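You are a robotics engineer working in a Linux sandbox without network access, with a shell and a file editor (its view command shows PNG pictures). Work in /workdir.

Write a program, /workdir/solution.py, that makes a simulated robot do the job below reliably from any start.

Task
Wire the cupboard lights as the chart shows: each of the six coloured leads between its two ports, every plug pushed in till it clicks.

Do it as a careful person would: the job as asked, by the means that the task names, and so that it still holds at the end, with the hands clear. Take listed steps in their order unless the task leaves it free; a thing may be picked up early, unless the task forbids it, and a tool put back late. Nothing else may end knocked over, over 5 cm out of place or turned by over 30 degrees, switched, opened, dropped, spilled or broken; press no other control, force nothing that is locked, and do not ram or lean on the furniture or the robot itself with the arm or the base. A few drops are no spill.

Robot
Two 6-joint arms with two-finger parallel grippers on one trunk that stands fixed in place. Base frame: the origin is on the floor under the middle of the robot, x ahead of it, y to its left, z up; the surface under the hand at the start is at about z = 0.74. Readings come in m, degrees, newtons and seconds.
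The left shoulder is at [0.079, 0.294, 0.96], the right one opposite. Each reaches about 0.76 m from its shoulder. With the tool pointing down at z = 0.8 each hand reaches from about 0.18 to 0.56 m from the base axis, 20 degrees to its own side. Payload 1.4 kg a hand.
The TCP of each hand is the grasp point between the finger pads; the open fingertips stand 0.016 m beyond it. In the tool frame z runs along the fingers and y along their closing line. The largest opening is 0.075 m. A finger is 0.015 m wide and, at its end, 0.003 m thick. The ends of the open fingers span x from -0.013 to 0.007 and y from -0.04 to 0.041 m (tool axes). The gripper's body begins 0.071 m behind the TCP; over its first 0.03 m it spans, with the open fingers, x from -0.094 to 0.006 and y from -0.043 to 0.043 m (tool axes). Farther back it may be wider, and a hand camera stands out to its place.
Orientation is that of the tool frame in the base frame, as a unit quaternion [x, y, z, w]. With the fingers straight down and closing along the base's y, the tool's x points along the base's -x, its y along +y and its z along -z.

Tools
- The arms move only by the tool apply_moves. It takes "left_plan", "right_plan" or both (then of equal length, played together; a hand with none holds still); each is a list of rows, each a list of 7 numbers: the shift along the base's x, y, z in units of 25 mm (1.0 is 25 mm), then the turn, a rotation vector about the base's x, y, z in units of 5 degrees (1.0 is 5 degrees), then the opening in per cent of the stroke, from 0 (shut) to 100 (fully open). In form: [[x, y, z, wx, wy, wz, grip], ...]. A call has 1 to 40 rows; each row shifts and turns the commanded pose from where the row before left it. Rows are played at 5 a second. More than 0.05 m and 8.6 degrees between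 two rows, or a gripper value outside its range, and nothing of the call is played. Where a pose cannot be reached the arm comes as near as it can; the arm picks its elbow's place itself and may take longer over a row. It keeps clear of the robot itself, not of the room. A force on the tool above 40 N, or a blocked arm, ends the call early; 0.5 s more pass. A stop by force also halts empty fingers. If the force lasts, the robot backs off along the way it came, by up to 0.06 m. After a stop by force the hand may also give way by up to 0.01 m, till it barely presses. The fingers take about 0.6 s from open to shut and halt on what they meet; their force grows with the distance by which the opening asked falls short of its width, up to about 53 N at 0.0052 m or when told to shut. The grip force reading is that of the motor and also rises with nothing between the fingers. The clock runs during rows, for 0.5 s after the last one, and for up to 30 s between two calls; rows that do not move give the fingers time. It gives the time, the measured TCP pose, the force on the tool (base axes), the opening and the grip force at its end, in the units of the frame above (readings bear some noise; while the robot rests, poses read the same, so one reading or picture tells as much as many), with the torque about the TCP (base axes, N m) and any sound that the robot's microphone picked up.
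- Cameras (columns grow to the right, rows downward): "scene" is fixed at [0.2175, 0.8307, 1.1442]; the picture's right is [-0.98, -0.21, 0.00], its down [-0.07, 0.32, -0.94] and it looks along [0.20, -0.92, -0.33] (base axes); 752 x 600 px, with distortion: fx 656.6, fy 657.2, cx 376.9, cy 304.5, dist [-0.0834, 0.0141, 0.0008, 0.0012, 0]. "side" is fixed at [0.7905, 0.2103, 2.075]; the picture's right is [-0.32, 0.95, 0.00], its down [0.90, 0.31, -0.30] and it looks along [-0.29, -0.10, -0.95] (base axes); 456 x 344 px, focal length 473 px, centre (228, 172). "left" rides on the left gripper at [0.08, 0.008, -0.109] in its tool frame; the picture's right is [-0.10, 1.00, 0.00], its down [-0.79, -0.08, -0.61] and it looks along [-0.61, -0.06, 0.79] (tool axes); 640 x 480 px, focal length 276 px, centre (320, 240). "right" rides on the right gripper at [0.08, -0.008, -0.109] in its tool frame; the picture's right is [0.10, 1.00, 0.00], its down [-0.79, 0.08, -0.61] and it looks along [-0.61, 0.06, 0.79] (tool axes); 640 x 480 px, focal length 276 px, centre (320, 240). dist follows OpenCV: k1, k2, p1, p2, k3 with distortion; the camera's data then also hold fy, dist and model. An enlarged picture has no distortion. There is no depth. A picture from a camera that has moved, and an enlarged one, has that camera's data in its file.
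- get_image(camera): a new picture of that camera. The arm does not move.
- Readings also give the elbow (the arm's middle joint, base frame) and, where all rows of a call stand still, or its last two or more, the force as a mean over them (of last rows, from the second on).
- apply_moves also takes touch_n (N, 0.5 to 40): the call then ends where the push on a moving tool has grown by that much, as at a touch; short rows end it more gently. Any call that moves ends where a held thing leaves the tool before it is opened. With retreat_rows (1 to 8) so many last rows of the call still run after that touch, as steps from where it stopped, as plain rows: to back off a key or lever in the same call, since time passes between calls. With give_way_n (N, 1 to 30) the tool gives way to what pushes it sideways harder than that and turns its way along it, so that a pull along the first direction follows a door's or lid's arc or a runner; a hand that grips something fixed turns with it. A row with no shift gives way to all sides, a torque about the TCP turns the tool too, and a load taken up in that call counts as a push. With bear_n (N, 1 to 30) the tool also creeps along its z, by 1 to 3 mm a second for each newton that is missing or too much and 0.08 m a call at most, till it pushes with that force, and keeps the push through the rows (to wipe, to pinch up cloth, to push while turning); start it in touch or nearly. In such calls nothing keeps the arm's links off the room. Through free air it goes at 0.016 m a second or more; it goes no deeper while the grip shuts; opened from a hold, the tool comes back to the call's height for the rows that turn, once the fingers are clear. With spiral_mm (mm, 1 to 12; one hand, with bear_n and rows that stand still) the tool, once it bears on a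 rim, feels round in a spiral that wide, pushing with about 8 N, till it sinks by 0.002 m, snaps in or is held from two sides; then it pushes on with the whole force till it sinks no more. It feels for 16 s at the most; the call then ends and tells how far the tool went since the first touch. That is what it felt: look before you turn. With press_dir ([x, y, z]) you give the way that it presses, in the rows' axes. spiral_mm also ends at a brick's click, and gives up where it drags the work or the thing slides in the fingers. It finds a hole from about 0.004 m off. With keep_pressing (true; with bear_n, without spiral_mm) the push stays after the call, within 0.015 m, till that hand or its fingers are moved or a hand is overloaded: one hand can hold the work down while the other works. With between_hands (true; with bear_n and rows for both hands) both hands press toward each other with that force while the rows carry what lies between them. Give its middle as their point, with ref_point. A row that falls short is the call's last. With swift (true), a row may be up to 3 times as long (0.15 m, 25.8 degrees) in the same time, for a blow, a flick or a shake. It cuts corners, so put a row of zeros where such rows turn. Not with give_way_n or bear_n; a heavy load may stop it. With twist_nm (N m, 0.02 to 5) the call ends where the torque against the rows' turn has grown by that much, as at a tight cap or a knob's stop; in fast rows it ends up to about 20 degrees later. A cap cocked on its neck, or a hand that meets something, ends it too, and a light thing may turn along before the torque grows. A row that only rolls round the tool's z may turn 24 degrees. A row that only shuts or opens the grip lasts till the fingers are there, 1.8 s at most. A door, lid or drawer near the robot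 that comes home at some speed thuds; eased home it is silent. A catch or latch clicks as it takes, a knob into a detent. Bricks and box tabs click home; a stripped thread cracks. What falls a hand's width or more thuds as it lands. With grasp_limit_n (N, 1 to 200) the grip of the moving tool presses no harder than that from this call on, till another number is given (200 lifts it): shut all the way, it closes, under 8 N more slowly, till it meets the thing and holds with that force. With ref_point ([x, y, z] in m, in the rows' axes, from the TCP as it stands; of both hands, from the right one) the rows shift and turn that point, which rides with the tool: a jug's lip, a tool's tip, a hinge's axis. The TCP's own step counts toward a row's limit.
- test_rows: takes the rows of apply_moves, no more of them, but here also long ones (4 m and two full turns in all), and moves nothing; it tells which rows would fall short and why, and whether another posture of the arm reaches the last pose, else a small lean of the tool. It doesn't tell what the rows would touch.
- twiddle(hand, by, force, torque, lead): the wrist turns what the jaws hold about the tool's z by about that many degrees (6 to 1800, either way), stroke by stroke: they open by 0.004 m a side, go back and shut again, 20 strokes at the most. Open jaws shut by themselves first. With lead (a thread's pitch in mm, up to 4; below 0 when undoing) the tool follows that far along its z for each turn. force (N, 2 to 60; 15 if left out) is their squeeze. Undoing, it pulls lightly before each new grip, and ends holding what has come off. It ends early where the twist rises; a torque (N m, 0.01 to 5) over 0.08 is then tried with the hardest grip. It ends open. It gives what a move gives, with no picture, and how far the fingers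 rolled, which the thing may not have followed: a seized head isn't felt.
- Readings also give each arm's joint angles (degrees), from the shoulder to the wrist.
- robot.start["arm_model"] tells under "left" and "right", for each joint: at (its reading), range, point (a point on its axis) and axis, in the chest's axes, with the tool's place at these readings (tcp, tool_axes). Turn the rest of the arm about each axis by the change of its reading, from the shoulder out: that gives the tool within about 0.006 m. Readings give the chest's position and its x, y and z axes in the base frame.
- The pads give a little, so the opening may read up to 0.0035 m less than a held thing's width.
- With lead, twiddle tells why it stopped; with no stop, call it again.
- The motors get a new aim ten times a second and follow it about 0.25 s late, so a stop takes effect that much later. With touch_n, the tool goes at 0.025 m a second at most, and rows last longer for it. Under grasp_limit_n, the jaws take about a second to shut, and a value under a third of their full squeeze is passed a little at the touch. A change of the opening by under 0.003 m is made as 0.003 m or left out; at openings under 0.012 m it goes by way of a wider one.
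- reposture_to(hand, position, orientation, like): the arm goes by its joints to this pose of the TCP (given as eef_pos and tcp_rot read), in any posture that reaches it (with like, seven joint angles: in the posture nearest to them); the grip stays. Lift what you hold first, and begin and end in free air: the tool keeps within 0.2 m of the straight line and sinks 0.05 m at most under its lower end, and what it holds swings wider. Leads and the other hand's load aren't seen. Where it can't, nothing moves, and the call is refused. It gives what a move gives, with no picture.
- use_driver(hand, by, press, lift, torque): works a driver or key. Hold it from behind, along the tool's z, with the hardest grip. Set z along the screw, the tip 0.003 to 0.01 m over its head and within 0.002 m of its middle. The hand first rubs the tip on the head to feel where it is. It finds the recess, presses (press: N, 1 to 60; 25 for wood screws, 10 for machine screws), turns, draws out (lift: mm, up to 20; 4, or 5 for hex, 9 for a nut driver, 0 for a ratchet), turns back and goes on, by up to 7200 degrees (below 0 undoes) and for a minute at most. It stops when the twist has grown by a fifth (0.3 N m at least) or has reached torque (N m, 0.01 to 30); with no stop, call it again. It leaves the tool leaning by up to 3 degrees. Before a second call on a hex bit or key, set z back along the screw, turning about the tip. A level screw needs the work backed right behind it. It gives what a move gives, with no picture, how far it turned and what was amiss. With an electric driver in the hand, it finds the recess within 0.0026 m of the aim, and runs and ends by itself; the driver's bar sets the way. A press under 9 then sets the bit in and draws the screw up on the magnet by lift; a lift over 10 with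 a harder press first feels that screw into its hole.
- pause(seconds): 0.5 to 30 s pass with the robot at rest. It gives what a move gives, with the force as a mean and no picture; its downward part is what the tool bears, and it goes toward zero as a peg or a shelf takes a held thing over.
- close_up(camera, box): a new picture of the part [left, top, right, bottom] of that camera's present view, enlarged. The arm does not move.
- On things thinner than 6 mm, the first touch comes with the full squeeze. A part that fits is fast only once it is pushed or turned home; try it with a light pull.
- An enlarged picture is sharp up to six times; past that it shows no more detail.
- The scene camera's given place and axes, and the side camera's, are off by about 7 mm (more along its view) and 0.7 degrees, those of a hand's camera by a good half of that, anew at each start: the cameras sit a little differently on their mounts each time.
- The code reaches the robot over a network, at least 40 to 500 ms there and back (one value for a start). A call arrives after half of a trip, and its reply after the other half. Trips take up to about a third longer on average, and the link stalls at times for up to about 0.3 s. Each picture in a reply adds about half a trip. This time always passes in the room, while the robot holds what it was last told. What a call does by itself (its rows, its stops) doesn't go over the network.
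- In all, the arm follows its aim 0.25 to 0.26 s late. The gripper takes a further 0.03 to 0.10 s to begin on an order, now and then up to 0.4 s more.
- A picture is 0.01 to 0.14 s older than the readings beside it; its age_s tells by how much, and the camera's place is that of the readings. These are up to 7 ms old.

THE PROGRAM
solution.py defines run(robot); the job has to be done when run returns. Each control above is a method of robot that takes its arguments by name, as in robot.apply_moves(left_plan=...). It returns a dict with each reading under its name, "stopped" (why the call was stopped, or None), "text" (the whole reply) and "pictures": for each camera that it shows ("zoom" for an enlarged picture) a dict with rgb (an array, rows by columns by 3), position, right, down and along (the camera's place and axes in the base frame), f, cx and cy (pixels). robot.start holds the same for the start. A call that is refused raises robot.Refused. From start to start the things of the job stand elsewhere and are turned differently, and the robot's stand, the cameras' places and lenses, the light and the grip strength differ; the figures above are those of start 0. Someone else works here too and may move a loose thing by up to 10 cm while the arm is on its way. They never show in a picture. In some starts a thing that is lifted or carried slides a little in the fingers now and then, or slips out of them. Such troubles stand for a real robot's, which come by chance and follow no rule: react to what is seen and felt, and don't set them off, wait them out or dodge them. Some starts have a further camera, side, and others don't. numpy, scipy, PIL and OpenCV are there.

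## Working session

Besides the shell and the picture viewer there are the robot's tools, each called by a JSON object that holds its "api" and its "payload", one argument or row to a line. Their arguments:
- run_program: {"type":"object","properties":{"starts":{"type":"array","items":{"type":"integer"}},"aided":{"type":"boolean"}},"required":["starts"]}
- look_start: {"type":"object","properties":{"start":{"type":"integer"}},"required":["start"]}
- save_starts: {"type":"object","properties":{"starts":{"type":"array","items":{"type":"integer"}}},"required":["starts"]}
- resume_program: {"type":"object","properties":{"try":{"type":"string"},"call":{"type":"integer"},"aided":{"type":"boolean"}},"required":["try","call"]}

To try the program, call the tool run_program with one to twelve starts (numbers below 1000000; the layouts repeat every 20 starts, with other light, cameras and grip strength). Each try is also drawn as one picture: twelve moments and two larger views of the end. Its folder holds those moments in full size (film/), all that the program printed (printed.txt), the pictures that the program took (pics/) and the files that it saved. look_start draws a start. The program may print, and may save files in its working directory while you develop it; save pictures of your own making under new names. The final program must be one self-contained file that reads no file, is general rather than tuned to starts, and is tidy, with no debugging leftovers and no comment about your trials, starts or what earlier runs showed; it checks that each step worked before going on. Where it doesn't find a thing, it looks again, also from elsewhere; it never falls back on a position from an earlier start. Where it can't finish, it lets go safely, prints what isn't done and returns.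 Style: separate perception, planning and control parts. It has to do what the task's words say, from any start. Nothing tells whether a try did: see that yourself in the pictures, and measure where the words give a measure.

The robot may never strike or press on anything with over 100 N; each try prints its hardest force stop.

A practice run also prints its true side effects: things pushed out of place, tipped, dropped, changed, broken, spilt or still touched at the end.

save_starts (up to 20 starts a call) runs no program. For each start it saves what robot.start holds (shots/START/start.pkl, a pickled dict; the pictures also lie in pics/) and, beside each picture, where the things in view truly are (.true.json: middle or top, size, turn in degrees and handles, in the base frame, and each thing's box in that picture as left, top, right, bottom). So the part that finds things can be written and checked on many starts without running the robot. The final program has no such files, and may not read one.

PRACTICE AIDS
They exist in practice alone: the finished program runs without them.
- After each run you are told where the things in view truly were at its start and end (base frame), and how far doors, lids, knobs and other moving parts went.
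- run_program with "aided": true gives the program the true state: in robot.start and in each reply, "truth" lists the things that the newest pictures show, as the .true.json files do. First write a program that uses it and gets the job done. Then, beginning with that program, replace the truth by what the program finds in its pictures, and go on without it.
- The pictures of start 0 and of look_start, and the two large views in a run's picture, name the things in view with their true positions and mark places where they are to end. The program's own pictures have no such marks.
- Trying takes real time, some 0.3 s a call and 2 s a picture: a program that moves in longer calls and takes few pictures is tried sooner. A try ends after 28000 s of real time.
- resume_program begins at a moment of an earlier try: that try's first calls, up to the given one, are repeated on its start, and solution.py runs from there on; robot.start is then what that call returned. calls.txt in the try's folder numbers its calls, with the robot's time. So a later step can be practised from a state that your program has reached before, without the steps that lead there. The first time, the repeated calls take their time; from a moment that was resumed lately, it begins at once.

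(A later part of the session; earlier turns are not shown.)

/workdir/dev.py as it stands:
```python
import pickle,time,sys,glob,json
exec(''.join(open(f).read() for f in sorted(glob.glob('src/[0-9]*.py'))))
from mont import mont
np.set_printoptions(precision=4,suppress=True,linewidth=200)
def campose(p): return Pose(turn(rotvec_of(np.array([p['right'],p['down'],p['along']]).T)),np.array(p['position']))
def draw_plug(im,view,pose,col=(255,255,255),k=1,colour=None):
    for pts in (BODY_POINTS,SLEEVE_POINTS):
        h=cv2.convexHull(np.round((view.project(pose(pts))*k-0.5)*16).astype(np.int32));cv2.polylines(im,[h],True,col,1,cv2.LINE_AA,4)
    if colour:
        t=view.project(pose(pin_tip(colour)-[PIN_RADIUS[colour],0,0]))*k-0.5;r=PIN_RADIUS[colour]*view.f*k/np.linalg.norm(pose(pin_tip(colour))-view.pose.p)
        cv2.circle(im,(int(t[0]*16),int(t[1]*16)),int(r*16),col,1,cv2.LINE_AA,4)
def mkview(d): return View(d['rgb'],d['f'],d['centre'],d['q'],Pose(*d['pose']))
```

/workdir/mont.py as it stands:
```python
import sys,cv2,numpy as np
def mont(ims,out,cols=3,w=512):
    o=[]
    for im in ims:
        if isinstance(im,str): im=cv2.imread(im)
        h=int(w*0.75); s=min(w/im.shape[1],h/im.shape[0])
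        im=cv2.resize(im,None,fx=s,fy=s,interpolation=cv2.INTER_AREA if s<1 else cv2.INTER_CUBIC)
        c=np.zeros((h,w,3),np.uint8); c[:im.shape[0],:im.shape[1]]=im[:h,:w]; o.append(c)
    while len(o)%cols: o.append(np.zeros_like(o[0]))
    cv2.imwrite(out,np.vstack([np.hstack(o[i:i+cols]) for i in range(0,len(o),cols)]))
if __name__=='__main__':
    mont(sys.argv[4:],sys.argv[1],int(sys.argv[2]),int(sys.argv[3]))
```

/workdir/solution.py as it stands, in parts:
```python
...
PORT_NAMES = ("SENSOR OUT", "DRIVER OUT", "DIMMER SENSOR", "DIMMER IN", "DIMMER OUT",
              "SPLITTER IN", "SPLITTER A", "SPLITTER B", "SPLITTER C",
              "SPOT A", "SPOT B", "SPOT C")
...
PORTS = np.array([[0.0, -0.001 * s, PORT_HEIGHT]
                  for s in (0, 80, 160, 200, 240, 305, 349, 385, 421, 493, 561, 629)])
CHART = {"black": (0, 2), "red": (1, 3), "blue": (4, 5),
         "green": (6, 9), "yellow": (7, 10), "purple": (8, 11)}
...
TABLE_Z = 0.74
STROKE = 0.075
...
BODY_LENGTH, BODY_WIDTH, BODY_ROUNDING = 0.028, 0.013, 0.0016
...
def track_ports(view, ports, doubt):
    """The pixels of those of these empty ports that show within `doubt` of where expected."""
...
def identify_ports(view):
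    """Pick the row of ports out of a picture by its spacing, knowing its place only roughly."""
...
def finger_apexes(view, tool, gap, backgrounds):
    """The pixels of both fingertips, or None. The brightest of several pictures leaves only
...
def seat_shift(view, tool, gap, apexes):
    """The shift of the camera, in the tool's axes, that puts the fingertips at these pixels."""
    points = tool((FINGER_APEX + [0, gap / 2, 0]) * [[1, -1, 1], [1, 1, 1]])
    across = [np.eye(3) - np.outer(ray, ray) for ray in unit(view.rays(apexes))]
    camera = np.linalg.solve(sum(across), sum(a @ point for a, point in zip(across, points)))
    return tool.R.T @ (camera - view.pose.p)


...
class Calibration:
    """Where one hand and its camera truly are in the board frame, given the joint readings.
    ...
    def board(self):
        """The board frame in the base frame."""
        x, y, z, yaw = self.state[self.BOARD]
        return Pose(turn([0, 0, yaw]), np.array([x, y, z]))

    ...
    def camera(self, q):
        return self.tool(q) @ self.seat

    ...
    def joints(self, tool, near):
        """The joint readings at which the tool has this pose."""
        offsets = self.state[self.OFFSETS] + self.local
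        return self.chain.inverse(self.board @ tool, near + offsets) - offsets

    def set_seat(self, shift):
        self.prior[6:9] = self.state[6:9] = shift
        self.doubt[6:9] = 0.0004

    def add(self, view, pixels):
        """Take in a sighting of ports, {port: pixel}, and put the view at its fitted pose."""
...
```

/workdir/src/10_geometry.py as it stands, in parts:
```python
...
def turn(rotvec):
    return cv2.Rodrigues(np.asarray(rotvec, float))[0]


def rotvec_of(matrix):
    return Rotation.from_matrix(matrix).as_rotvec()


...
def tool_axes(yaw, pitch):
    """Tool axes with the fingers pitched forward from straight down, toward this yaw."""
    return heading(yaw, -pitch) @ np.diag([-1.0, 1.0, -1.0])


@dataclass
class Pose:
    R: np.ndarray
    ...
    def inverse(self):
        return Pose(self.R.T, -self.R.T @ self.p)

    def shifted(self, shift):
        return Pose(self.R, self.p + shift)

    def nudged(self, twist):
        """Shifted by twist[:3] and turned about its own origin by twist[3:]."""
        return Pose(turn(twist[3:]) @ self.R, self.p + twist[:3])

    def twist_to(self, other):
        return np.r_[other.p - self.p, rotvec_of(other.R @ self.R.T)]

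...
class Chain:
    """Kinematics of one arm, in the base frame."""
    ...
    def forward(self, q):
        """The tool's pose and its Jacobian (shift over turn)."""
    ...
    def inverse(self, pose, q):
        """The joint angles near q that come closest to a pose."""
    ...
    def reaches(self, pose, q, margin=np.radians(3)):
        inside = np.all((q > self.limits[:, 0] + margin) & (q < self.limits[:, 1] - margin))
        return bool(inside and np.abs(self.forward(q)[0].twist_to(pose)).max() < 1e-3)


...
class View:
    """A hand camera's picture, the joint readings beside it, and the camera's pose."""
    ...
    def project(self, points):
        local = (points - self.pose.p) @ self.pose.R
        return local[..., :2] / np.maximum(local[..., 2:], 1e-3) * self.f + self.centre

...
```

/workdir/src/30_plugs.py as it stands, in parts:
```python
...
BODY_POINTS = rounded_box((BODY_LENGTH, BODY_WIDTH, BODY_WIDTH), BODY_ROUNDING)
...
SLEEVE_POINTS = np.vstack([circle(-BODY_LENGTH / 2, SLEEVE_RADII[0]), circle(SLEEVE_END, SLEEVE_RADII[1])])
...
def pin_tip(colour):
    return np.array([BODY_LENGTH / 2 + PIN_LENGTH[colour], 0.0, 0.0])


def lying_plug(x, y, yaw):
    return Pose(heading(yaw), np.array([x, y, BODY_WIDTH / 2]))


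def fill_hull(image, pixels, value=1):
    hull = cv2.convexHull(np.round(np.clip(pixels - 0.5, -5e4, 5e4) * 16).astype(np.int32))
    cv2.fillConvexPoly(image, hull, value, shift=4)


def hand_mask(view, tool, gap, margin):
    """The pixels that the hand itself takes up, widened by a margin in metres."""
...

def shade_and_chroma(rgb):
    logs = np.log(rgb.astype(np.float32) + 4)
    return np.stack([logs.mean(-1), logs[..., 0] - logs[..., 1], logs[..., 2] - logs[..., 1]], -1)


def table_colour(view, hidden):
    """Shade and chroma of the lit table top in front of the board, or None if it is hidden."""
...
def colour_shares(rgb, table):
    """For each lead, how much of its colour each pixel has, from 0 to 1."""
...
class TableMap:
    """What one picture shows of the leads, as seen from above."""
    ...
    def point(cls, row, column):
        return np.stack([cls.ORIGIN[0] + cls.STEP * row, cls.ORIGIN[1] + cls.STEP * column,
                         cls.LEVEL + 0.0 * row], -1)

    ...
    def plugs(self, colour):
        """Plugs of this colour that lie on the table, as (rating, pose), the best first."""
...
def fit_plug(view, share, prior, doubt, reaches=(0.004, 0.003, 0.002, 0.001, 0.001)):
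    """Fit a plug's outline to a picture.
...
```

View /workdir/v/b0.png

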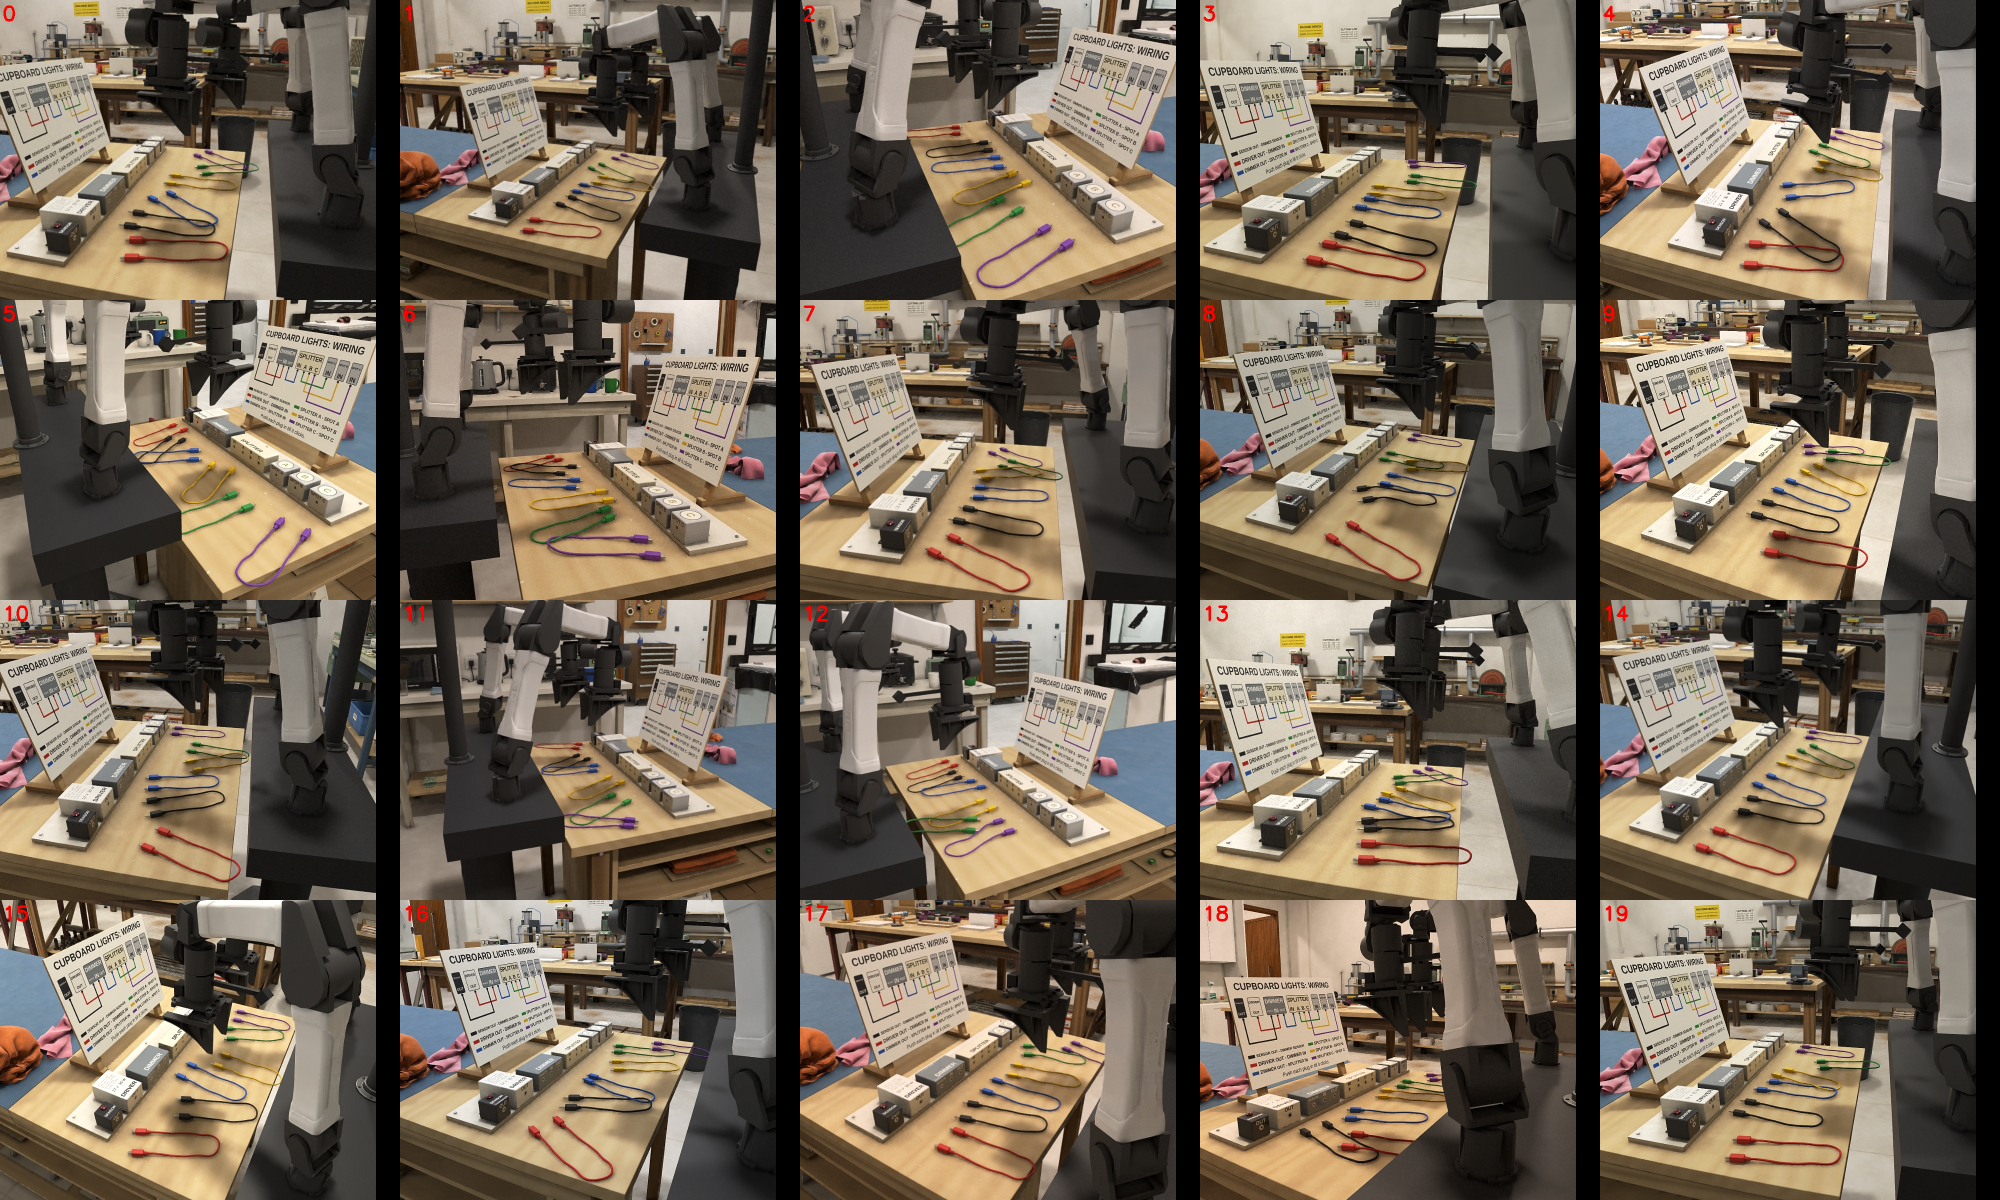

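```bash
cd /workdir && cat > src/50_plan.py <<'EOF'


# --------------------------------------------------------------------------------------
# Planning
# --------------------------------------------------------------------------------------
GRASP_PITCH = 35.0      # the fingers' front edges then stand upright, clear of the devices
PAD_TIP = np.array([0.002, 0.0, 0.016])
STANDOFF = 0.014


def pinch_pose(point, yaw, pitch=GRASP_PITCH):
    """The tool's pose with the fingertips on either side of a point."""
    axes = tool_axes(yaw, pitch)
    return Pose(axes, point - axes @ PAD_TIP)


def grasp_pose(plug):
    return pinch_pose(plug([-0.004, 0, 0]) + [0, 0, 0.001 - BODY_WIDTH / 2], plug.yaw)


def overview_pose(x, y, height=0.28, pitch=-10.0):
    """The tool's pose with its camera about this high over a point of the table."""
    axes = tool_axes(0, pitch)
    return Pose(axes, np.array([x, y, height]) - axes @ [0.08, 0, -0.109])


def loop_of(colour):
    """Points of the loop in which a lead will lie once both its plugs are in."""
    left, right = (PORTS[port, 1] for port in CHART[colour])
    depth = 0.215 - 0.28 * (left - right)
    angles = np.linspace(0, np.pi, 120)
    across, along = np.sign(np.cos(angles)) * np.abs(np.cos(angles)) ** 0.7, np.sin(angles) ** 0.7
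    return np.c_[-depth * along, (left + right) / 2 + (left - right) / 2 * across]


def next_lead(lying, seated, setbacks):
    """The lead to go on with: one that is half done, else the first of the order in which
    the finished loops cover the fewest plugs that still lie about."""
    todo = [colour for colour, ports in CHART.items() if not seated.issuperset(ports)]
    if not todo:
        return None
    fewest = min(setbacks[colour] // 3 for colour in todo)
    fresh = [colour for colour in todo if setbacks[colour] // 3 == fewest]
    for colour in fresh:
        if seated.intersection(CHART[colour]):
            return colour
    covering = {(a, b): sum(np.exp(-(np.linalg.norm(loop_of(a) - plug.p[:2], axis=1).min() / 0.022) ** 2)
                            for plug in lying[b])
                for a, b in itertools.permutations(todo, 2)}
    orders = [order for order in itertools.permutations(todo) if order[0] in fresh]
    return min(orders, key=lambda order: sum(covering[pair] for pair in itertools.combinations(order, 2)))[0]


def plug_choices(colour, plugs, seated):
    """(cost, plug, port) for each loose plug. It is best to begin with the plug whose way
    leads off from the other one, which else ends up underneath it."""
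    ports = [port for port in CHART[colour] if port not in seated]
    if len(plugs) < 2:
        return [(0.0, plug, min(ports, key=lambda port: abs(PORTS[port, 1] - plug.p[1]))) for plug in plugs]
    left, right = sorted(plugs, key=lambda plug: -plug.p[1])
    return [(right.p[1] - PORTS[ports[0], 1], left, ports[0]), (PORTS[ports[1], 1] - left.p[1], right, ports[1])]


def spiral(radius, pitch=0.0015):
    """Offsets in the plane of the devices' fronts, winding out from the middle."""
    turns = np.arange(1, 8 * round(radius / pitch) + 1) / 8
    return pitch * turns[:, None] * np.c_[0 * turns, np.cos(2 * np.pi * turns), np.sin(2 * np.pi * turns)]
EOF
python - <<'EOF'
s=open('/workdir/src/30_plugs.py').read()
s=s.replace('''def fill_hull(image''','''def plug_at(port, colour, tip_offset):
    """A plug that points into a port, its pin's tip this far from the port's mouth."""
    return Pose(np.eye(3), PORTS[port] + tip_offset - pin_tip(colour))


def seated_plug(port):
    return Pose(np.eye(3), PORTS[port] - [BODY_LENGTH / 2, 0, 0])


def fill_hull(image''')
s=s.replace('''def shade_and_chroma''','''def plug_mask(view, plugs, margin):
    """The pixels that these plugs take up, widened by a margin in pixels."""
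    mask = np.zeros(view.rgb.shape[:2], np.uint8)
    for plug, part in itertools.product(plugs, (BODY_POINTS, SLEEVE_POINTS)):
        fill_hull(mask, view.project(plug(part)))
    return cv2.distanceTransform(1 - mask, cv2.DIST_L2, 3) <= margin


def shade_and_chroma''')
open('/workdir/src/30_plugs.py','w').write(s)
EOF
cat > src/60_control.py <<'EOF'


# --------------------------------------------------------------------------------------
# Control: one arm
# --------------------------------------------------------------------------------------
def camera_pose(picture):
    axes = np.array([picture["right"], picture["down"], picture["along"]], float).T
    return Pose(turn(rotvec_of(axes)), np.array(picture["position"], float))


class Setback(Exception):
    """A step did not work out."""


class Arm:
    """One arm, moved and seen in the board frame.

    Each joint is a spring with friction between its aim and its reading. The aims are kept
    track of, so that they can lead the joints by their friction and by the load to be borne.
    """
    STIFFNESS = np.array([80.0, 80.0, 80.0, 13.5, 13.5, 13.5])       # N m per radian
    STICTION = np.radians([0.17, 0.75, 0.5, 0.45, 0.3, 0.3])
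    SHAKE = np.radians([0.5, 1.3, 1.2, -1.0, 0.7, 0.7])
    FADING = (1.15, -1.1, -1.05, 1.0, 0.95, -0.9, -0.85, 0.8, 0.75, -0.7, -0.65, 0.55, 0.5, -0.4, 0.0)
    MOST_LEAD = (0.105, np.radians(19))     # with the aim farther ahead, the arm counts as blocked

    def __init__(self, robot, side):
        self.robot, self.side = robot, side
        self.sign = 1 if side == "left" else -1
        self.chain = Chain(robot.start, side)
        seat = self.chain.tool.inverse() @ camera_pose(robot.start["pictures"][side])
        self.calibration = Calibration(self.chain, seat)
        self.aim = self.chain.home.copy()
        self.aim_known = True
        self.opening = STROKE
        self.clicked = False
        self._take(robot.start)

    def _take(self, reply):
        axes = Rotation.from_quat(reply[self.side + "_tcp_rot"]).as_matrix()
        angles = np.radians(reply[self.side + "_joint angles"])[Chain.JOINTS]
        self.q = self.chain.inverse(Pose(axes, np.array(reply[self.side + "_eef_pos"])), angles)
        self.gap = reply[self.side + "_finger_gap"]
        self.clicked |= any(line.startswith("heard") and ("snap" in line or "click" in line)
                            for line in reply["text"].splitlines())

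    @property
    def tool(self):
        return self.calibration.tool(self.q)

    def joints_for(self, tool):
        """The joint readings for a pose of the tool, or None if it is out of reach."""
        target = self.calibration.board @ tool
        offset = target.p - self.chain.points[0]
        bearing = np.arctan2(offset[1], offset[0])
        q = self.chain.inverse(target, np.r_[bearing, np.radians([30, 115, 0, 90]), bearing])
        return q - self.calibration.state[Calibration.OFFSETS] if self.chain.reaches(target, q) else None

    def look(self, at=None, zoom=1.0):
        """A picture from the hand's camera, enlarged around a point if one is given."""
        if at is None:
            picture = self.robot.get_image(camera=self.side)["pictures"][self.side]
        else:
            whole = self.view_of(self.robot.start["pictures"][self.side])
            half = whole.centre / zoom
            middle = np.clip(whole.project(at), half, 2 * whole.centre - half)
            box = [int(round(v)) for v in (*(middle - half), *(middle + half))]
            picture = self.robot.close_up(camera=self.side, box=box)["pictures"]["zoom"]
        self.q = self.chain.inverse(camera_pose(picture) @ self.calibration.given_seat.inverse(), self.q)
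        return self.view_of(picture)

    def view_of(self, picture):
        centre = np.array([picture["cx"], picture["cy"]], float)
        return View(np.ascontiguousarray(picture["rgb"]), picture["f"], centre, self.q, self.calibration.camera(self.q))

    def play(self, aims):
        """Send the joints' aims, a row for each, or several where the step is long."""
        steps = [self.aim]
        for q in aims:
            twist = self.chain.forward(steps[-1])[0].twist_to(self.chain.forward(q)[0])
            steps += list(np.linspace(steps[-1], q, steps_for(twist, 0.04) + 1)[1:])
        grip = float(np.clip(100 * self.opening / STROKE, 0, 100))
        for first in range(0, len(steps) - 1, 40):
            poses = [self.chain.forward(q)[0] for q in steps[first:first + 41]]
            twists = [a.twist_to(b) for a, b in zip(poses, poses[1:])]
            rows = [[*map(float, t[:3] / 0.025), *map(float, np.degrees(t[3:]) / 5), grip] for t in twists]
            reply = self.robot.apply_moves(**{self.side + "_plan": rows})
            self._take(reply)
            if reply["stopped"]:
                self.aim, self.aim_known = self.q.copy(), False
                raise Setback(reply["stopped"])
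            self.aim = steps[first + len(rows)]

    def move(self, *goals, step=0.035, settle=False):
        """Go along straight lines through the goals. Settling shakes the joints ever less,
        which ends their sticking."""
        aims, start = [self.aim], self.calibration.tool(self.aim)
        for goal in goals:
            twist = start.twist_to(goal)
            for share in np.linspace(0, 1, steps_for(twist, step) + 1)[1:]:
                aims.append(self.calibration.joints(start.nudged(share * twist), aims[-1]))
            start = goal
        if settle:
            aims += [aims[-1] + share * self.SHAKE for share in self.FADING]
        self.play(aims[1:] + aims[-1:])

    def steer(self, goals, push=0.0, at=np.zeros(3)):
        """Take small, exact steps through the goals, pushing toward the board at a point of the tool."""
        aims, last = [], self.q
        for goal in goals:
            q = self.calibration.joints(goal, last)
            friction = self.STICTION * np.clip((q - last) / np.radians(0.1), -1, 1)
            aims.append(q + friction + self._lead_for(q, push, goal.R @ at))
            last = q
        self.play([(self.aim + aims[0]) / 2] + aims + aims[-1:])

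    def _lead_for(self, q, push, lever):
        """How far the aims must lead for a push. What the soft wrist cannot bear is made up
        by a downward part, which brings the force's line nearer to the wrist."""
        jacobian = self.calibration.jacobian(q)
        for down in np.linspace(0.15, 0.8, 40):
            force = push * np.array([1.0, 0.0, -down])
            lead = jacobian.T @ np.r_[force, np.cross(lever, force)] / self.STIFFNESS
            if np.all(np.linalg.norm((jacobian @ lead).reshape(2, 3), axis=1) < self.MOST_LEAD):
                break
        return lead

    def grip(self, opening):
        self.opening = opening
        self.play([self.aim] * 2)

    def regain_aim(self):
        """After a stop the aim is known only roughly: in free air, set it anew."""
        if self.aim_known:
            return
        pose = self.chain.forward(self.aim)[0]
        try:
            self._take(self.robot.reposture_to(
                hand=self.side, position=pose.p.tolist(), orientation=Rotation.from_matrix(pose.R).as_quat().tolist(),
                like=np.insert(np.degrees(self.aim), 2, 0.0).tolist()))
        except self.robot.Refused:
            return
        self.aim_known = True
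EOF
python - <<'EOF'
s=open('/workdir/src/10_geometry.py').read()
s=s.replace('''@dataclass
class Pose:''','''def steps_for(twist, step):
    """Into how many rows a motion must be cut."""
    return int(max(np.linalg.norm(twist[:3]) / step, np.linalg.norm(twist[3:]) / np.radians(7))) + 1


@dataclass
class Pose:''')
open('/workdir/src/10_geometry.py','w').write(s)
EOF
cat > src/65_skills.py <<'EOF'


# --------------------------------------------------------------------------------------
# Control: what a hand does
# --------------------------------------------------------------------------------------
TRAVEL_HEIGHT = 0.10
ROW_MIDDLE = PORTS[[0, -1], 1].mean()


def at_height(pose, height):
    return pose.shifted([0, 0, height - pose.p[2]])


class Hand:
    """The steps of the job, as one hand takes them. Each raises Setback if it fails."""
    # x, y from the row's middle toward the arm's own side, z, yaw toward that side, pitch
    SURVEY = ((-0.14, 0.10, 0.13, 0, 45), (-0.13, -0.02, 0.13, -10, 45), (-0.08, 0.05, 0.10, 15, 40),
              (-0.07, 0.22, 0.09, 0, 30), (-0.09, 0.15, 0.16, -20, 15), (-0.17, 0.20, 0.11, -10, 30))

    def __init__(self, robot, side):
        self.arm = Arm(robot, side)
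        self.table = None
        self.parked = False

    def strain(self, *poses):
        """How awkward these poses of the tool are for the arm; infinite if one is out of reach."""
        readings = [self.arm.joints_for(pose) for pose in poses]
        if any(q is None for q in readings):
            return np.inf
        return max(abs(q[0]) + 2 * max(0.0, np.radians(70) - q[2]) for q in readings)

    def within_reach(self, pose):
        """The pose itself, or else one on the way from it to the middle of the arm's range."""
        easy = self.arm.calibration.board.inverse()([0.36, 0.25 * self.arm.sign, 0.0])
        for share in np.linspace(0, 1, 21):
            nearer = pose.shifted(share * (easy - pose.p) * [1, 1, 0])
            q = self.arm.joints_for(nearer)
            if q is not None and q[2] > np.radians(35):
                return nearer
        raise Setback("a pose is out of reach")

    def travel(self, goal, step=0.035, settle=False):
        """Go up, across above the leads, and down."""
        arm, self.parked = self.arm, False
        start = arm.calibration.tool(arm.aim)
        up = [at_height(start, TRAVEL_HEIGHT)] if start.p[2] < TRAVEL_HEIGHT - 0.005 else []
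        over = [at_height(goal, TRAVEL_HEIGHT)] if goal.p[2] < TRAVEL_HEIGHT else []
        arm.move(*up, *over, goal, step=step, settle=settle)

    def park(self):
        if not self.parked:
            rest = Pose(tool_axes(0, 0), np.array([0.30, 0.42 * self.arm.sign, TABLE_Z + 0.26]))
            self.travel(self.arm.calibration.board.inverse() @ rest)
            self.parked = True

    def calibrate(self):
        """Look at the row of ports from several sides, then at the hand's own fingertips."""
        arm, calibration = self.arm, self.arm.calibration
        backgrounds = [arm.robot.start["pictures"][arm.side]["rgb"]]
        seen = None
        for count, (x, y, z, yaw, pitch) in enumerate(self.SURVEY * 3):
            aside = (0.0, -0.05, 0.05)[count // len(self.SURVEY)]
            place = np.array([x, ROW_MIDDLE + arm.sign * y + aside, z])
            self.travel(self.within_reach(Pose(tool_axes(arm.sign * yaw, pitch), place)))
            calibration.local[:] = 0
            view = arm.look()
            backgrounds.append(view.rgb)
            ports = track_ports(view, range(len(PORTS)), 0.012) if calibration.sightings else {}
            if len(ports) < 4:
                ports = identify_ports(view)
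            if ports:
                calibration.add(view, ports)
                seen = view, ports
            if len(calibration.sightings) >= len(self.SURVEY):
                tool = calibration.tool(view.q)
                view.pose = calibration.camera(view.q)
                apexes = finger_apexes(view, tool, arm.gap, backgrounds)
                if apexes is not None:
                    calibration.set_seat(calibration.state[6:9] + seat_shift(view, tool, arm.gap, apexes))
                    calibration.add(*seen)
                    return
        raise Setback(f"the {arm.side} hand could not be calibrated against the ports")

    def map_of(self, view, seated):
        hidden = hand_mask(view, self.arm.tool, self.arm.gap, 0.003)
        hidden |= plug_mask(view, [seated_plug(port) for port in seated], 0.003 * view.f / 0.3)
        return TableMap(view, hidden, self.table)

    def overview(self, x, y, seated):
        self.arm.opening = STROKE
        self.travel(self.within_reach(overview_pose(x, y)))
        self.arm.regain_aim()
        view = self.arm.look()
        table = table_colour(view, hand_mask(view, self.arm.tool, self.arm.gap, 0.003))
        self.table = self.table if table is None else table
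        if self.table is None:
            raise Setback("the table is not in sight")
        return self.map_of(view, seated)

    def pick(self, colour, plug, seated):
        """Take a plug off the table. Returns its pose in the tool's frame."""
        arm = self.arm
        arm.opening = 0.034
        self.travel(grasp_pose(plug).shifted([0, 0, 0.045]))
        view = arm.look(plug.p, 2.5)
        close = self.map_of(view, seated)
        matches = [pose for rating, pose in close.plugs(colour)
                   if rating > 0.4 and np.linalg.norm(pose.p - plug.p) < 0.015]
        if not matches:
            raise Setback(f"the {colour} plug is not where it was")
        plug, _ = fit_plug(view, close.picture_shares[colour], matches[0], np.array([0.003, 0.003, 1e-4, 0.01, 0.01, 0.15]))
        grasp = grasp_pose(plug)
        arm.opening = 0.026
        arm.move(grasp.shifted([0, 0, 0.04]), grasp.shifted([0, 0, 0.02]), step=0.01)
        arm.steer([grasp.shifted([0, 0, height]) for height in (0.016, 0.012, 0.008, 0.004)])
        arm.steer([grasp])
        if np.linalg.norm(arm.tool.p - grasp.p) > 0.0015:
            arm.steer([grasp])
        arm.grip(0.0)
        held = arm.tool.inverse() @ plug
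        if not 0.0105 < arm.gap < 0.0135:
            raise Setback(f"the fingers did not shut on the {colour} plug")
        return Pose(tool_axes(0, GRASP_PITCH).T, held.p * [1, 0, 1])

    def sight(self, colour, port, held):
        """In front of a port, see where the port is and how the plug sits in the fingers."""
        arm = self.arm
        view = arm.look((arm.tool @ held)(pin_tip(colour)), 3.0)
        ports = track_ports(view, [port], 0.006)
        if ports:
            arm.calibration.add(view, ports)
        doubt = np.array([0.0015, 0.001, 0.0015, 0.02, 0.04, 0.02])
        plug, support = fit_plug(view, colour_shares(view.rgb, self.table)[colour], arm.tool @ held, doubt,
                                 (0.003, 0.002, 0.0015, 0.001, 0.001))
        return arm.tool.inverse() @ plug if support > 0.4 else held

    def plug_in(self, colour, port, held):
        """Carry a plug to its port and push it in till it clicks."""
        arm = self.arm
        front = plug_at(port, colour, [-STANDOFF, 0, -0.002]) @ held.inverse()
        self.travel(front.shifted([-0.03, 0, 0.015]), step=0.02)
        for radius in (0.003, 0.006, 0.0075):
            arm.move(plug_at(port, colour, [-STANDOFF, 0, -0.002]) @ held.inverse(), step=0.01, settle=True)
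            if arm.gap < 0.0105:
                raise Setback(f"the {colour} plug has left the fingers")
            held = self.sight(colour, port, held)
            if self.push_home(colour, port, held, radius):
                return
        raise Setback(f"the {colour} plug does not go into {PORT_NAMES[port]}")

    def push_home(self, colour, port, held, radius):
        """Touch the port with the pin, feel round for the hole, and push ever harder."""
        arm, pin = self.arm, held(pin_tip(colour))

        def steer(tips, push=0.0):
            arm.steer([plug_at(port, colour, tip) @ held.inverse() for tip in tips], push, pin)
            return arm.tool(pin) - PORTS[port]

        arm.clicked = False
        steer([[-0.009, 0, 0], [-0.006, 0, 0]])
        steer([[-0.003, 0, 0]])
        tip = steer([[0, 0, 0], [0.002, 0, 0]])
        tip = steer([[tip[0], 0, 0]], 2.0)
        mouth = steer(spiral(radius) + [tip[0], 0, 0], 3.0)
        tip = mouth
        for push in (8, 13, 17, 21, 25, 28, 31):
            tip = steer([[tip[0], mouth[1], mouth[2]]] * 2, push)
            if arm.clicked or (push >= 17 and tip[0] - mouth[0] < 0.0003 * push):
                break
        steer([[tip[0] - 0.0002 * push, mouth[1], mouth[2]]] * 2)
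        return arm.clicked

    def let_go(self):
        """Open the fingers a little and draw them up and back."""
        arm = self.arm
        arm.grip(0.024)
        tool = arm.tool
        arm.move(tool.shifted([-0.004, 0, 0.03]), at_height(tool.shifted([-0.02, 0, 0]), TRAVEL_HEIGHT), step=0.015)
EOF
cat > src/70_job.py <<'EOF'


# --------------------------------------------------------------------------------------
# The job
# --------------------------------------------------------------------------------------
class Job:
    def __init__(self, robot):
        self.hands = [Hand(robot, side) for side in ("left", "right")]
        self.seated = set()
        self.lying = {colour: [] for colour in CHART}
        self.setbacks = dict.fromkeys(CHART, 0)

    def use(self, hand):
        for other in self.hands:
            if other is not hand:
                other.park()
        return hand

    def loose_ends(self, colour):
        return sum(port not in self.seated for port in CHART[colour])

    def look_over(self, x, y, hand=None):
        """Look down on the table, and note the plugs that lie there."""
        hand = hand or self.hands[int(self.hands[0].arm.calibration.board([0, y, 0])[1] < 0)]
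        table = self.use(hand).overview(x, y, self.seated)
        for colour in CHART:
            if self.loose_ends(colour):
                found = [pose for rating, pose in table.plugs(colour) if rating > 0.5 and abs(pose.p[1] - y) < 0.25]
                kept = [pose for pose in self.lying[colour] if abs(pose.p[1] - y) > 0.25]
                self.lying[colour] = (found + kept)[:self.loose_ends(colour)]
            else:
                self.lying[colour] = []
        return table

    def work_on(self, colour):
        known = self.lying[colour] or [seated_plug(port) for port in CHART[colour]]
        y = np.mean([pose.p[1] for pose in known])
        for x, aside in ((-0.2, 0), (-0.14, 0.08), (-0.25, -0.08)):
            table = self.look_over(x, y + aside)
            if len(self.lying[colour]) == self.loose_ends(colour):
                break
        options = []
        for cost, plug, port in plug_choices(colour, self.lying[colour], self.seated):
            for hand in self.hands:
                strain = hand.strain(grasp_pose(plug), grasp_pose(seated_plug(port)))
                options.append((cost + 0.01 * strain, plug, port, hand))
        cost, plug, port, hand = min(options, key=lambda option: option[0], default=(np.inf,) * 4)
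        if cost == np.inf:
            raise Setback(f"no {colour} plug can be taken")
        self.use(hand)
        if hand.table is None:
            hand.overview(-0.2, plug.p[1], self.seated)
        try:
            held = hand.pick(colour, plug, self.seated)
            hand.plug_in(colour, port, held)
            self.seated.add(port)
            self.lying[colour] = [pose for pose in self.lying[colour] if pose is not plug]
        finally:
            hand.let_go()

    def run(self):
        for hand in self.hands[::-1]:
            self.use(hand).calibrate()
            self.look_over(-0.2, ROW_MIDDLE + 0.2 * hand.arm.sign, hand)
        while (colour := next_lead(self.lying, self.seated, self.setbacks)) and self.setbacks[colour] < 3:
            try:
                self.work_on(colour)
            except Setback as setback:
                print(setback)
                self.setbacks[colour] += 1
        for hand in self.hands:
            self.look_over(-0.2, ROW_MIDDLE + 0.2 * hand.arm.sign, hand)
        for hand in self.hands:
            hand.park()
        print("not done:", [PORT_NAMES[port] for port in range(len(PORTS)) if port not in self.seated])


def run(robot):
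    Job(robot).run()
EOF
cat > dev_tail.py <<'EOF'


# ---- development logging ----
import pickle,sys,time,functools,traceback
LOG=[];TXT=open('log.txt','w');CTX={}
np.set_printoptions(precision=4,suppress=True,linewidth=200)
def pack(v):
    if isinstance(v,View): return dict(v.__dict__,pose=(v.pose.R,v.pose.p),rgb=cv2.imencode('.png',v.rgb)[1])
    if isinstance(v,Pose): return (v.R,v.p)
    return v
def keep(tag,**kw): LOG.append(dict(tag=tag,n=CTX.get('n',0),**{k:pack(v) for k,v in kw.items()}))
def say(*a): print('[%d]'%CTX.get('n',0),*a,file=TXT,flush=True)
def mm(v): return (np.asarray(v)*1e3).round(1)
def wrap(owner,name):
    def deco(f):
        old=getattr(owner,name) if owner else globals()[name]
        g=lambda *a,**k:f(old,*a,**k)
        setattr(owner,name,g) if owner else globals().__setitem__(name,g)
    return deco
class Counted:
    def __init__(s,r): s.r=r
    def __getattr__(s,k):
        v=getattr(s.r,k)
        if k in('start','Refused'): return v
        def f(**kw):
            CTX['n']=CTX.get('n',0)+1;return v(**kw)
        return f
@wrap(Arm,'_take')
def _(old,self,reply):
    old(self,reply);self.reply=reply
    for l in reply['text'].split('\n'):
        if l.startswith(('heard','stopped')): say('   *',l)
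@wrap(Arm,'play')
def _(old,self,aims):
    q0=self.q.copy()
    try: old(self,aims)
    finally: keep('call',side=self.side,aims=np.array(aims),q0=q0,q=self.q.copy(),F=self.reply[self.side+'_ft_force'],T=self.reply[self.side+'_ft_torque'],gap=self.gap,tool=self.tool)
@wrap(Arm,'look')
def _(old,self,*a,**k):
    v=old(self,*a,**k);CTX['view']=v;return v
@wrap(Arm,'steer')
def _(old,self,goals,push=0.0,at=np.zeros(3)):
    old(self,goals,push,at)
    if 'port' in CTX and np.any(at): say('   push %4.1f'%push,'tip',mm(self.tool(at)-PORTS[CTX['port']]),'goal',mm(goals[-1](at)-PORTS[CTX['port']]),'F',self.reply[self.side+'_ft_force']);keep('push',push=push,tip=self.tool(at)-PORTS[CTX['port']],clicked=self.clicked,port=CTX['port'],rows=len(goals))
    else: say('   steer err',mm(self.tool.p-goals[-1].p))
@wrap(Calibration,'add')
def _(old,self,view,px):
    t=self.tool(view.q);old(self,view,px);say('  ports',list(px),mm(self.tool(view.q).p-t.p))
@wrap(Calibration,'set_seat')
def _(old,self,sh):
    say('ring seat',mm(self.state[6:9]),'finger seat',mm(sh),'board',self.state[12:],'offs',np.degrees(self.state[:6]).round(1));old(self,sh)
@wrap(None,'fit_plug')
def _(old,view,share,prior,*a,**k):
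    p,s=old(view,share,prior,*a,**k);t=prior.twist_to(p);say('  fit',mm(t[:3]),np.degrees(t[3:]).round(1),'support %.2f'%s)
    keep('fit',v=view,prior=prior,plug=p,support=s,colour=CTX.get('colour'),stage=CTX.get('stage'),table=CTX['hand'].table,tool=CTX['hand'].arm.tool,gap=CTX['hand'].arm.gap,port=CTX.get('port'));return p,s
@wrap(Job,'look_over')
def _(old,self,x,y,hand=None):
    m=old(self,x,y,hand);h=hand or [h for h in self.hands if not h.parked][0]
    keep('over',v=m.view,seated=set(self.seated),table=h.table,tool=h.arm.tool,gap=h.arm.gap,lying={c:[pack(p) for p in l] for c,l in self.lying.items()})
    say('over',h.arm.side,'y %.0f'%(y*1e3),' '.join('%s:%s'%(c,';'.join('%.0f,%.0f,%.0f'%(p.p[0]*1e3,p.p[1]*1e3,p.yaw) for p in l)) for c,l in self.lying.items() if l));return m
@wrap(Hand,'pick')
def _(old,self,colour,plug,*a):
    CTX.update(colour=colour,stage='hover',hand=self);CTX.pop('port',0);say('PICK',self.arm.side,colour,mm(plug.p),round(plug.yaw))
    try: h=old(self,colour,plug,*a)
    except Setback: keep('fail',v=CTX['view'],colour=colour,plug=plug,table=self.table,tool=self.arm.tool,gap=self.arm.gap);say('  gap',self.arm.gap);raise
    say('  held',mm(h.p),'gap',self.arm.gap);return h
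@wrap(Hand,'plug_in')
def _(old,self,colour,port,*a):
    CTX.update(port=port,stage='front',tries=0);say('PLUG',colour,port);old(self,colour,port,*a);say('  SEATED',port,'tries',CTX['tries'])
@wrap(Hand,'push_home')
def _(old,self,colour,port,held,*a):
    CTX['tries']+=1;ok=old(self,colour,port,held,*a)
    if HOME_PICS or not ok:
        v=self.arm.look((self.arm.tool@held)(pin_tip(colour)),3.0);keep('home' if ok else 'miss',v=v,colour=colour,port=port,plug=self.arm.tool@held,table=self.table,tool=self.arm.tool,gap=self.arm.gap)
    return ok
@wrap(Job,'work_on')
def _(old,self,colour):
    try: old(self,colour)
    except Setback as e: say('SETBACK',colour,e);raise
HOME_PICS=True
_run=run
def run(robot):
    try: _run(Counted(robot))
    finally: pickle.dump(LOG,open('log.pkl','wb'))
EOF
cat > build.sh <<'EOF'
#!/bin/bash
cd /workdir
if [ "$1" = final ]; then cat src/[0-9]*.py > solution.py; else cat src/[0-9]*.py dev_tail.py > solution.py; fi
python -m py_compile solution.py && wc -l solution.py
EOF
chmod +x build.sh; ./build.sh; python - <<'EOF'
from dev import *
class R: pass
r=R();r.start=pickle.load(open('shots/0/start.pkl','rb'));print(list(r.start))
for side in ('left','right'):
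    h=Hand(r,side);h.arm.calibration.state[12:14]=(.545,.31)
    for y in (0.1,0,-.1,-.2,-.3,-.4,-.5,-.6,-.7):
        o=[]
        for P in (overview_pose(-.2,y),overview_pose(-.14,y),grasp_pose(seated_plug(0).shifted([0,y,0])),grasp_pose(lying_plug(-.22,y,0)),grasp_pose(lying_plug(-.22,y,40)),grasp_pose(lying_plug(-.22,y,-40)),grasp_pose(lying_plug(-.07,y,50)),grasp_pose(lying_plug(-.07,y,-50))):
            q=h.arm.joints_for(P);o.append('   --    ' if q is None else '%4d%4d '%(np.degrees(q[2]),np.degrees(q[3])))
        print(side,'%5.2f'%(y+.31),''.join(o))
EOF
```

```text
1214 solution.py
['stopped', 'text', 'time', 'left_eef_pos', 'left_tcp_rot', 'left_ft_force', 'left_ft_torque', 'left_finger_gap', 'left_grasp_force', 'left_joint angles', 'left_elbow', 'right_eef_pos', 'right_tcp_rot', 'right_ft_force', 'right_ft_torque', 'right_finger_gap', 'right_grasp_force', 'right_joint angles', 'right_elbow', 'chest position', 'chest axes', 'pictures', 'arm_model']
left  0.41   69  78    --     106   2  156 -23  157 -25  140   8  117   0  101  24 
left  0.31   75  76    --     111  -1  164 -31  156 -15  154 -11  115   7  113   9 
left  0.21   71  78    --     108   1  158 -25  144   4  158 -24  104  21  117   0 
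left  0.11   56  83    --      96   8  143 -11  123  24  149 -24   85  39  112  -2 
left  0.01    --       --      76  20  121   3   97  43  133 -16   51  62   99   1 
left -0.09    --       --      34  45   94  21   58  66  110  -4    --      78  10 
left -0.19    --       --       --      50  46    --      79  12    --      32  33 
left -0.29    --       --       --       --       --       --       --       --    
left -0.39    --       --       --       --       --       --       --       --    
right  0.41    --       --       --       --       --       --       --       --    
right  0.31    --       --       --       --       --       --       --       --    
right  0.21    --       --       --      33  55   72  16    --       --       --    
right  0.11    --       --       --      87  25  105  -1   45  73   72  13    --    
right  0.01    --       --      71  24  116   7  128 -14   91  47   96   2   39  70 
right -0.09    --       --      93  10  139  -8  146 -23  119  27  110  -2   80  42 
right -0.19   69  78    --     106   2  156 -23  157 -25  140   8  117   0  101  24 
right -0.29   75  76    --     111  -1  164 -31  156 -15  154 -11  115   7  113   9 
right -0.39   71  78    --     107   1  158 -25  143   4  158 -24  104  21  117   0 
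```

```bash
cd /workdir && python - <<'EOF'
s=open('src/50_plan.py').read()
s=s.replace('''def overview_pose(x, y, height=0.28, pitch=-10.0):
    """The tool's pose with its camera about this high over a point of the table."""
    axes = tool_axes(0, pitch)
    return Pose(axes, np.array([x, y, height]) - axes @ [0.08, 0, -0.109])''','''def overview_pose(x, y):
    """The tool's pose from which its camera sees the table from this point onward."""
    return Pose(tool_axes(0, 0), np.array([x + 0.095, y, 0.16]))''')
open('src/50_plan.py','w').write(s)
s=open('src/70_job.py').read()
s=s.replace("((-0.2, 0), (-0.14, 0.08), (-0.25, -0.08))","((-0.27, 0), (-0.2, 0.08), (-0.33, -0.08))").replace("(-0.2, ROW","(-0.27, ROW").replace("overview(-0.2,","overview(-0.27,")
open('src/70_job.py','w').write(s)
EOF
./build.sh; python - <<'EOF'
from dev import *
class R: pass
r=R();r.start=pickle.load(open('shots/0/start.pkl','rb'))
h=Hand(r,'left');h.arm.calibration.state[12:14]=(.545,.31)
for y in (0.2,0.1,0,-.1,-.2,-.3,-.4):
    o=[]
    for P in (overview_pose(-.27,y),overview_pose(-.2,y),overview_pose(-.33,y)):
        q=h.arm.joints_for(P);o.append('   --    ' if q is None else '%4d%4d '%(np.degrees(q[2]),np.degrees(q[3])))
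    print('%5.2f'%(y+.31),''.join(o))
EOF
```

```text
1213 solution.py
 0.51   80  66   52  78   97  61 
 0.41   94  62   70  70  110  58 
 0.31   99  60   75  68  114  57 
 0.21   95  61   72  69  111  57 
 0.11   84  65   57  76  100  60 
 0.01   60  74    --      80  66 
-0.09    --       --      40  83 
```

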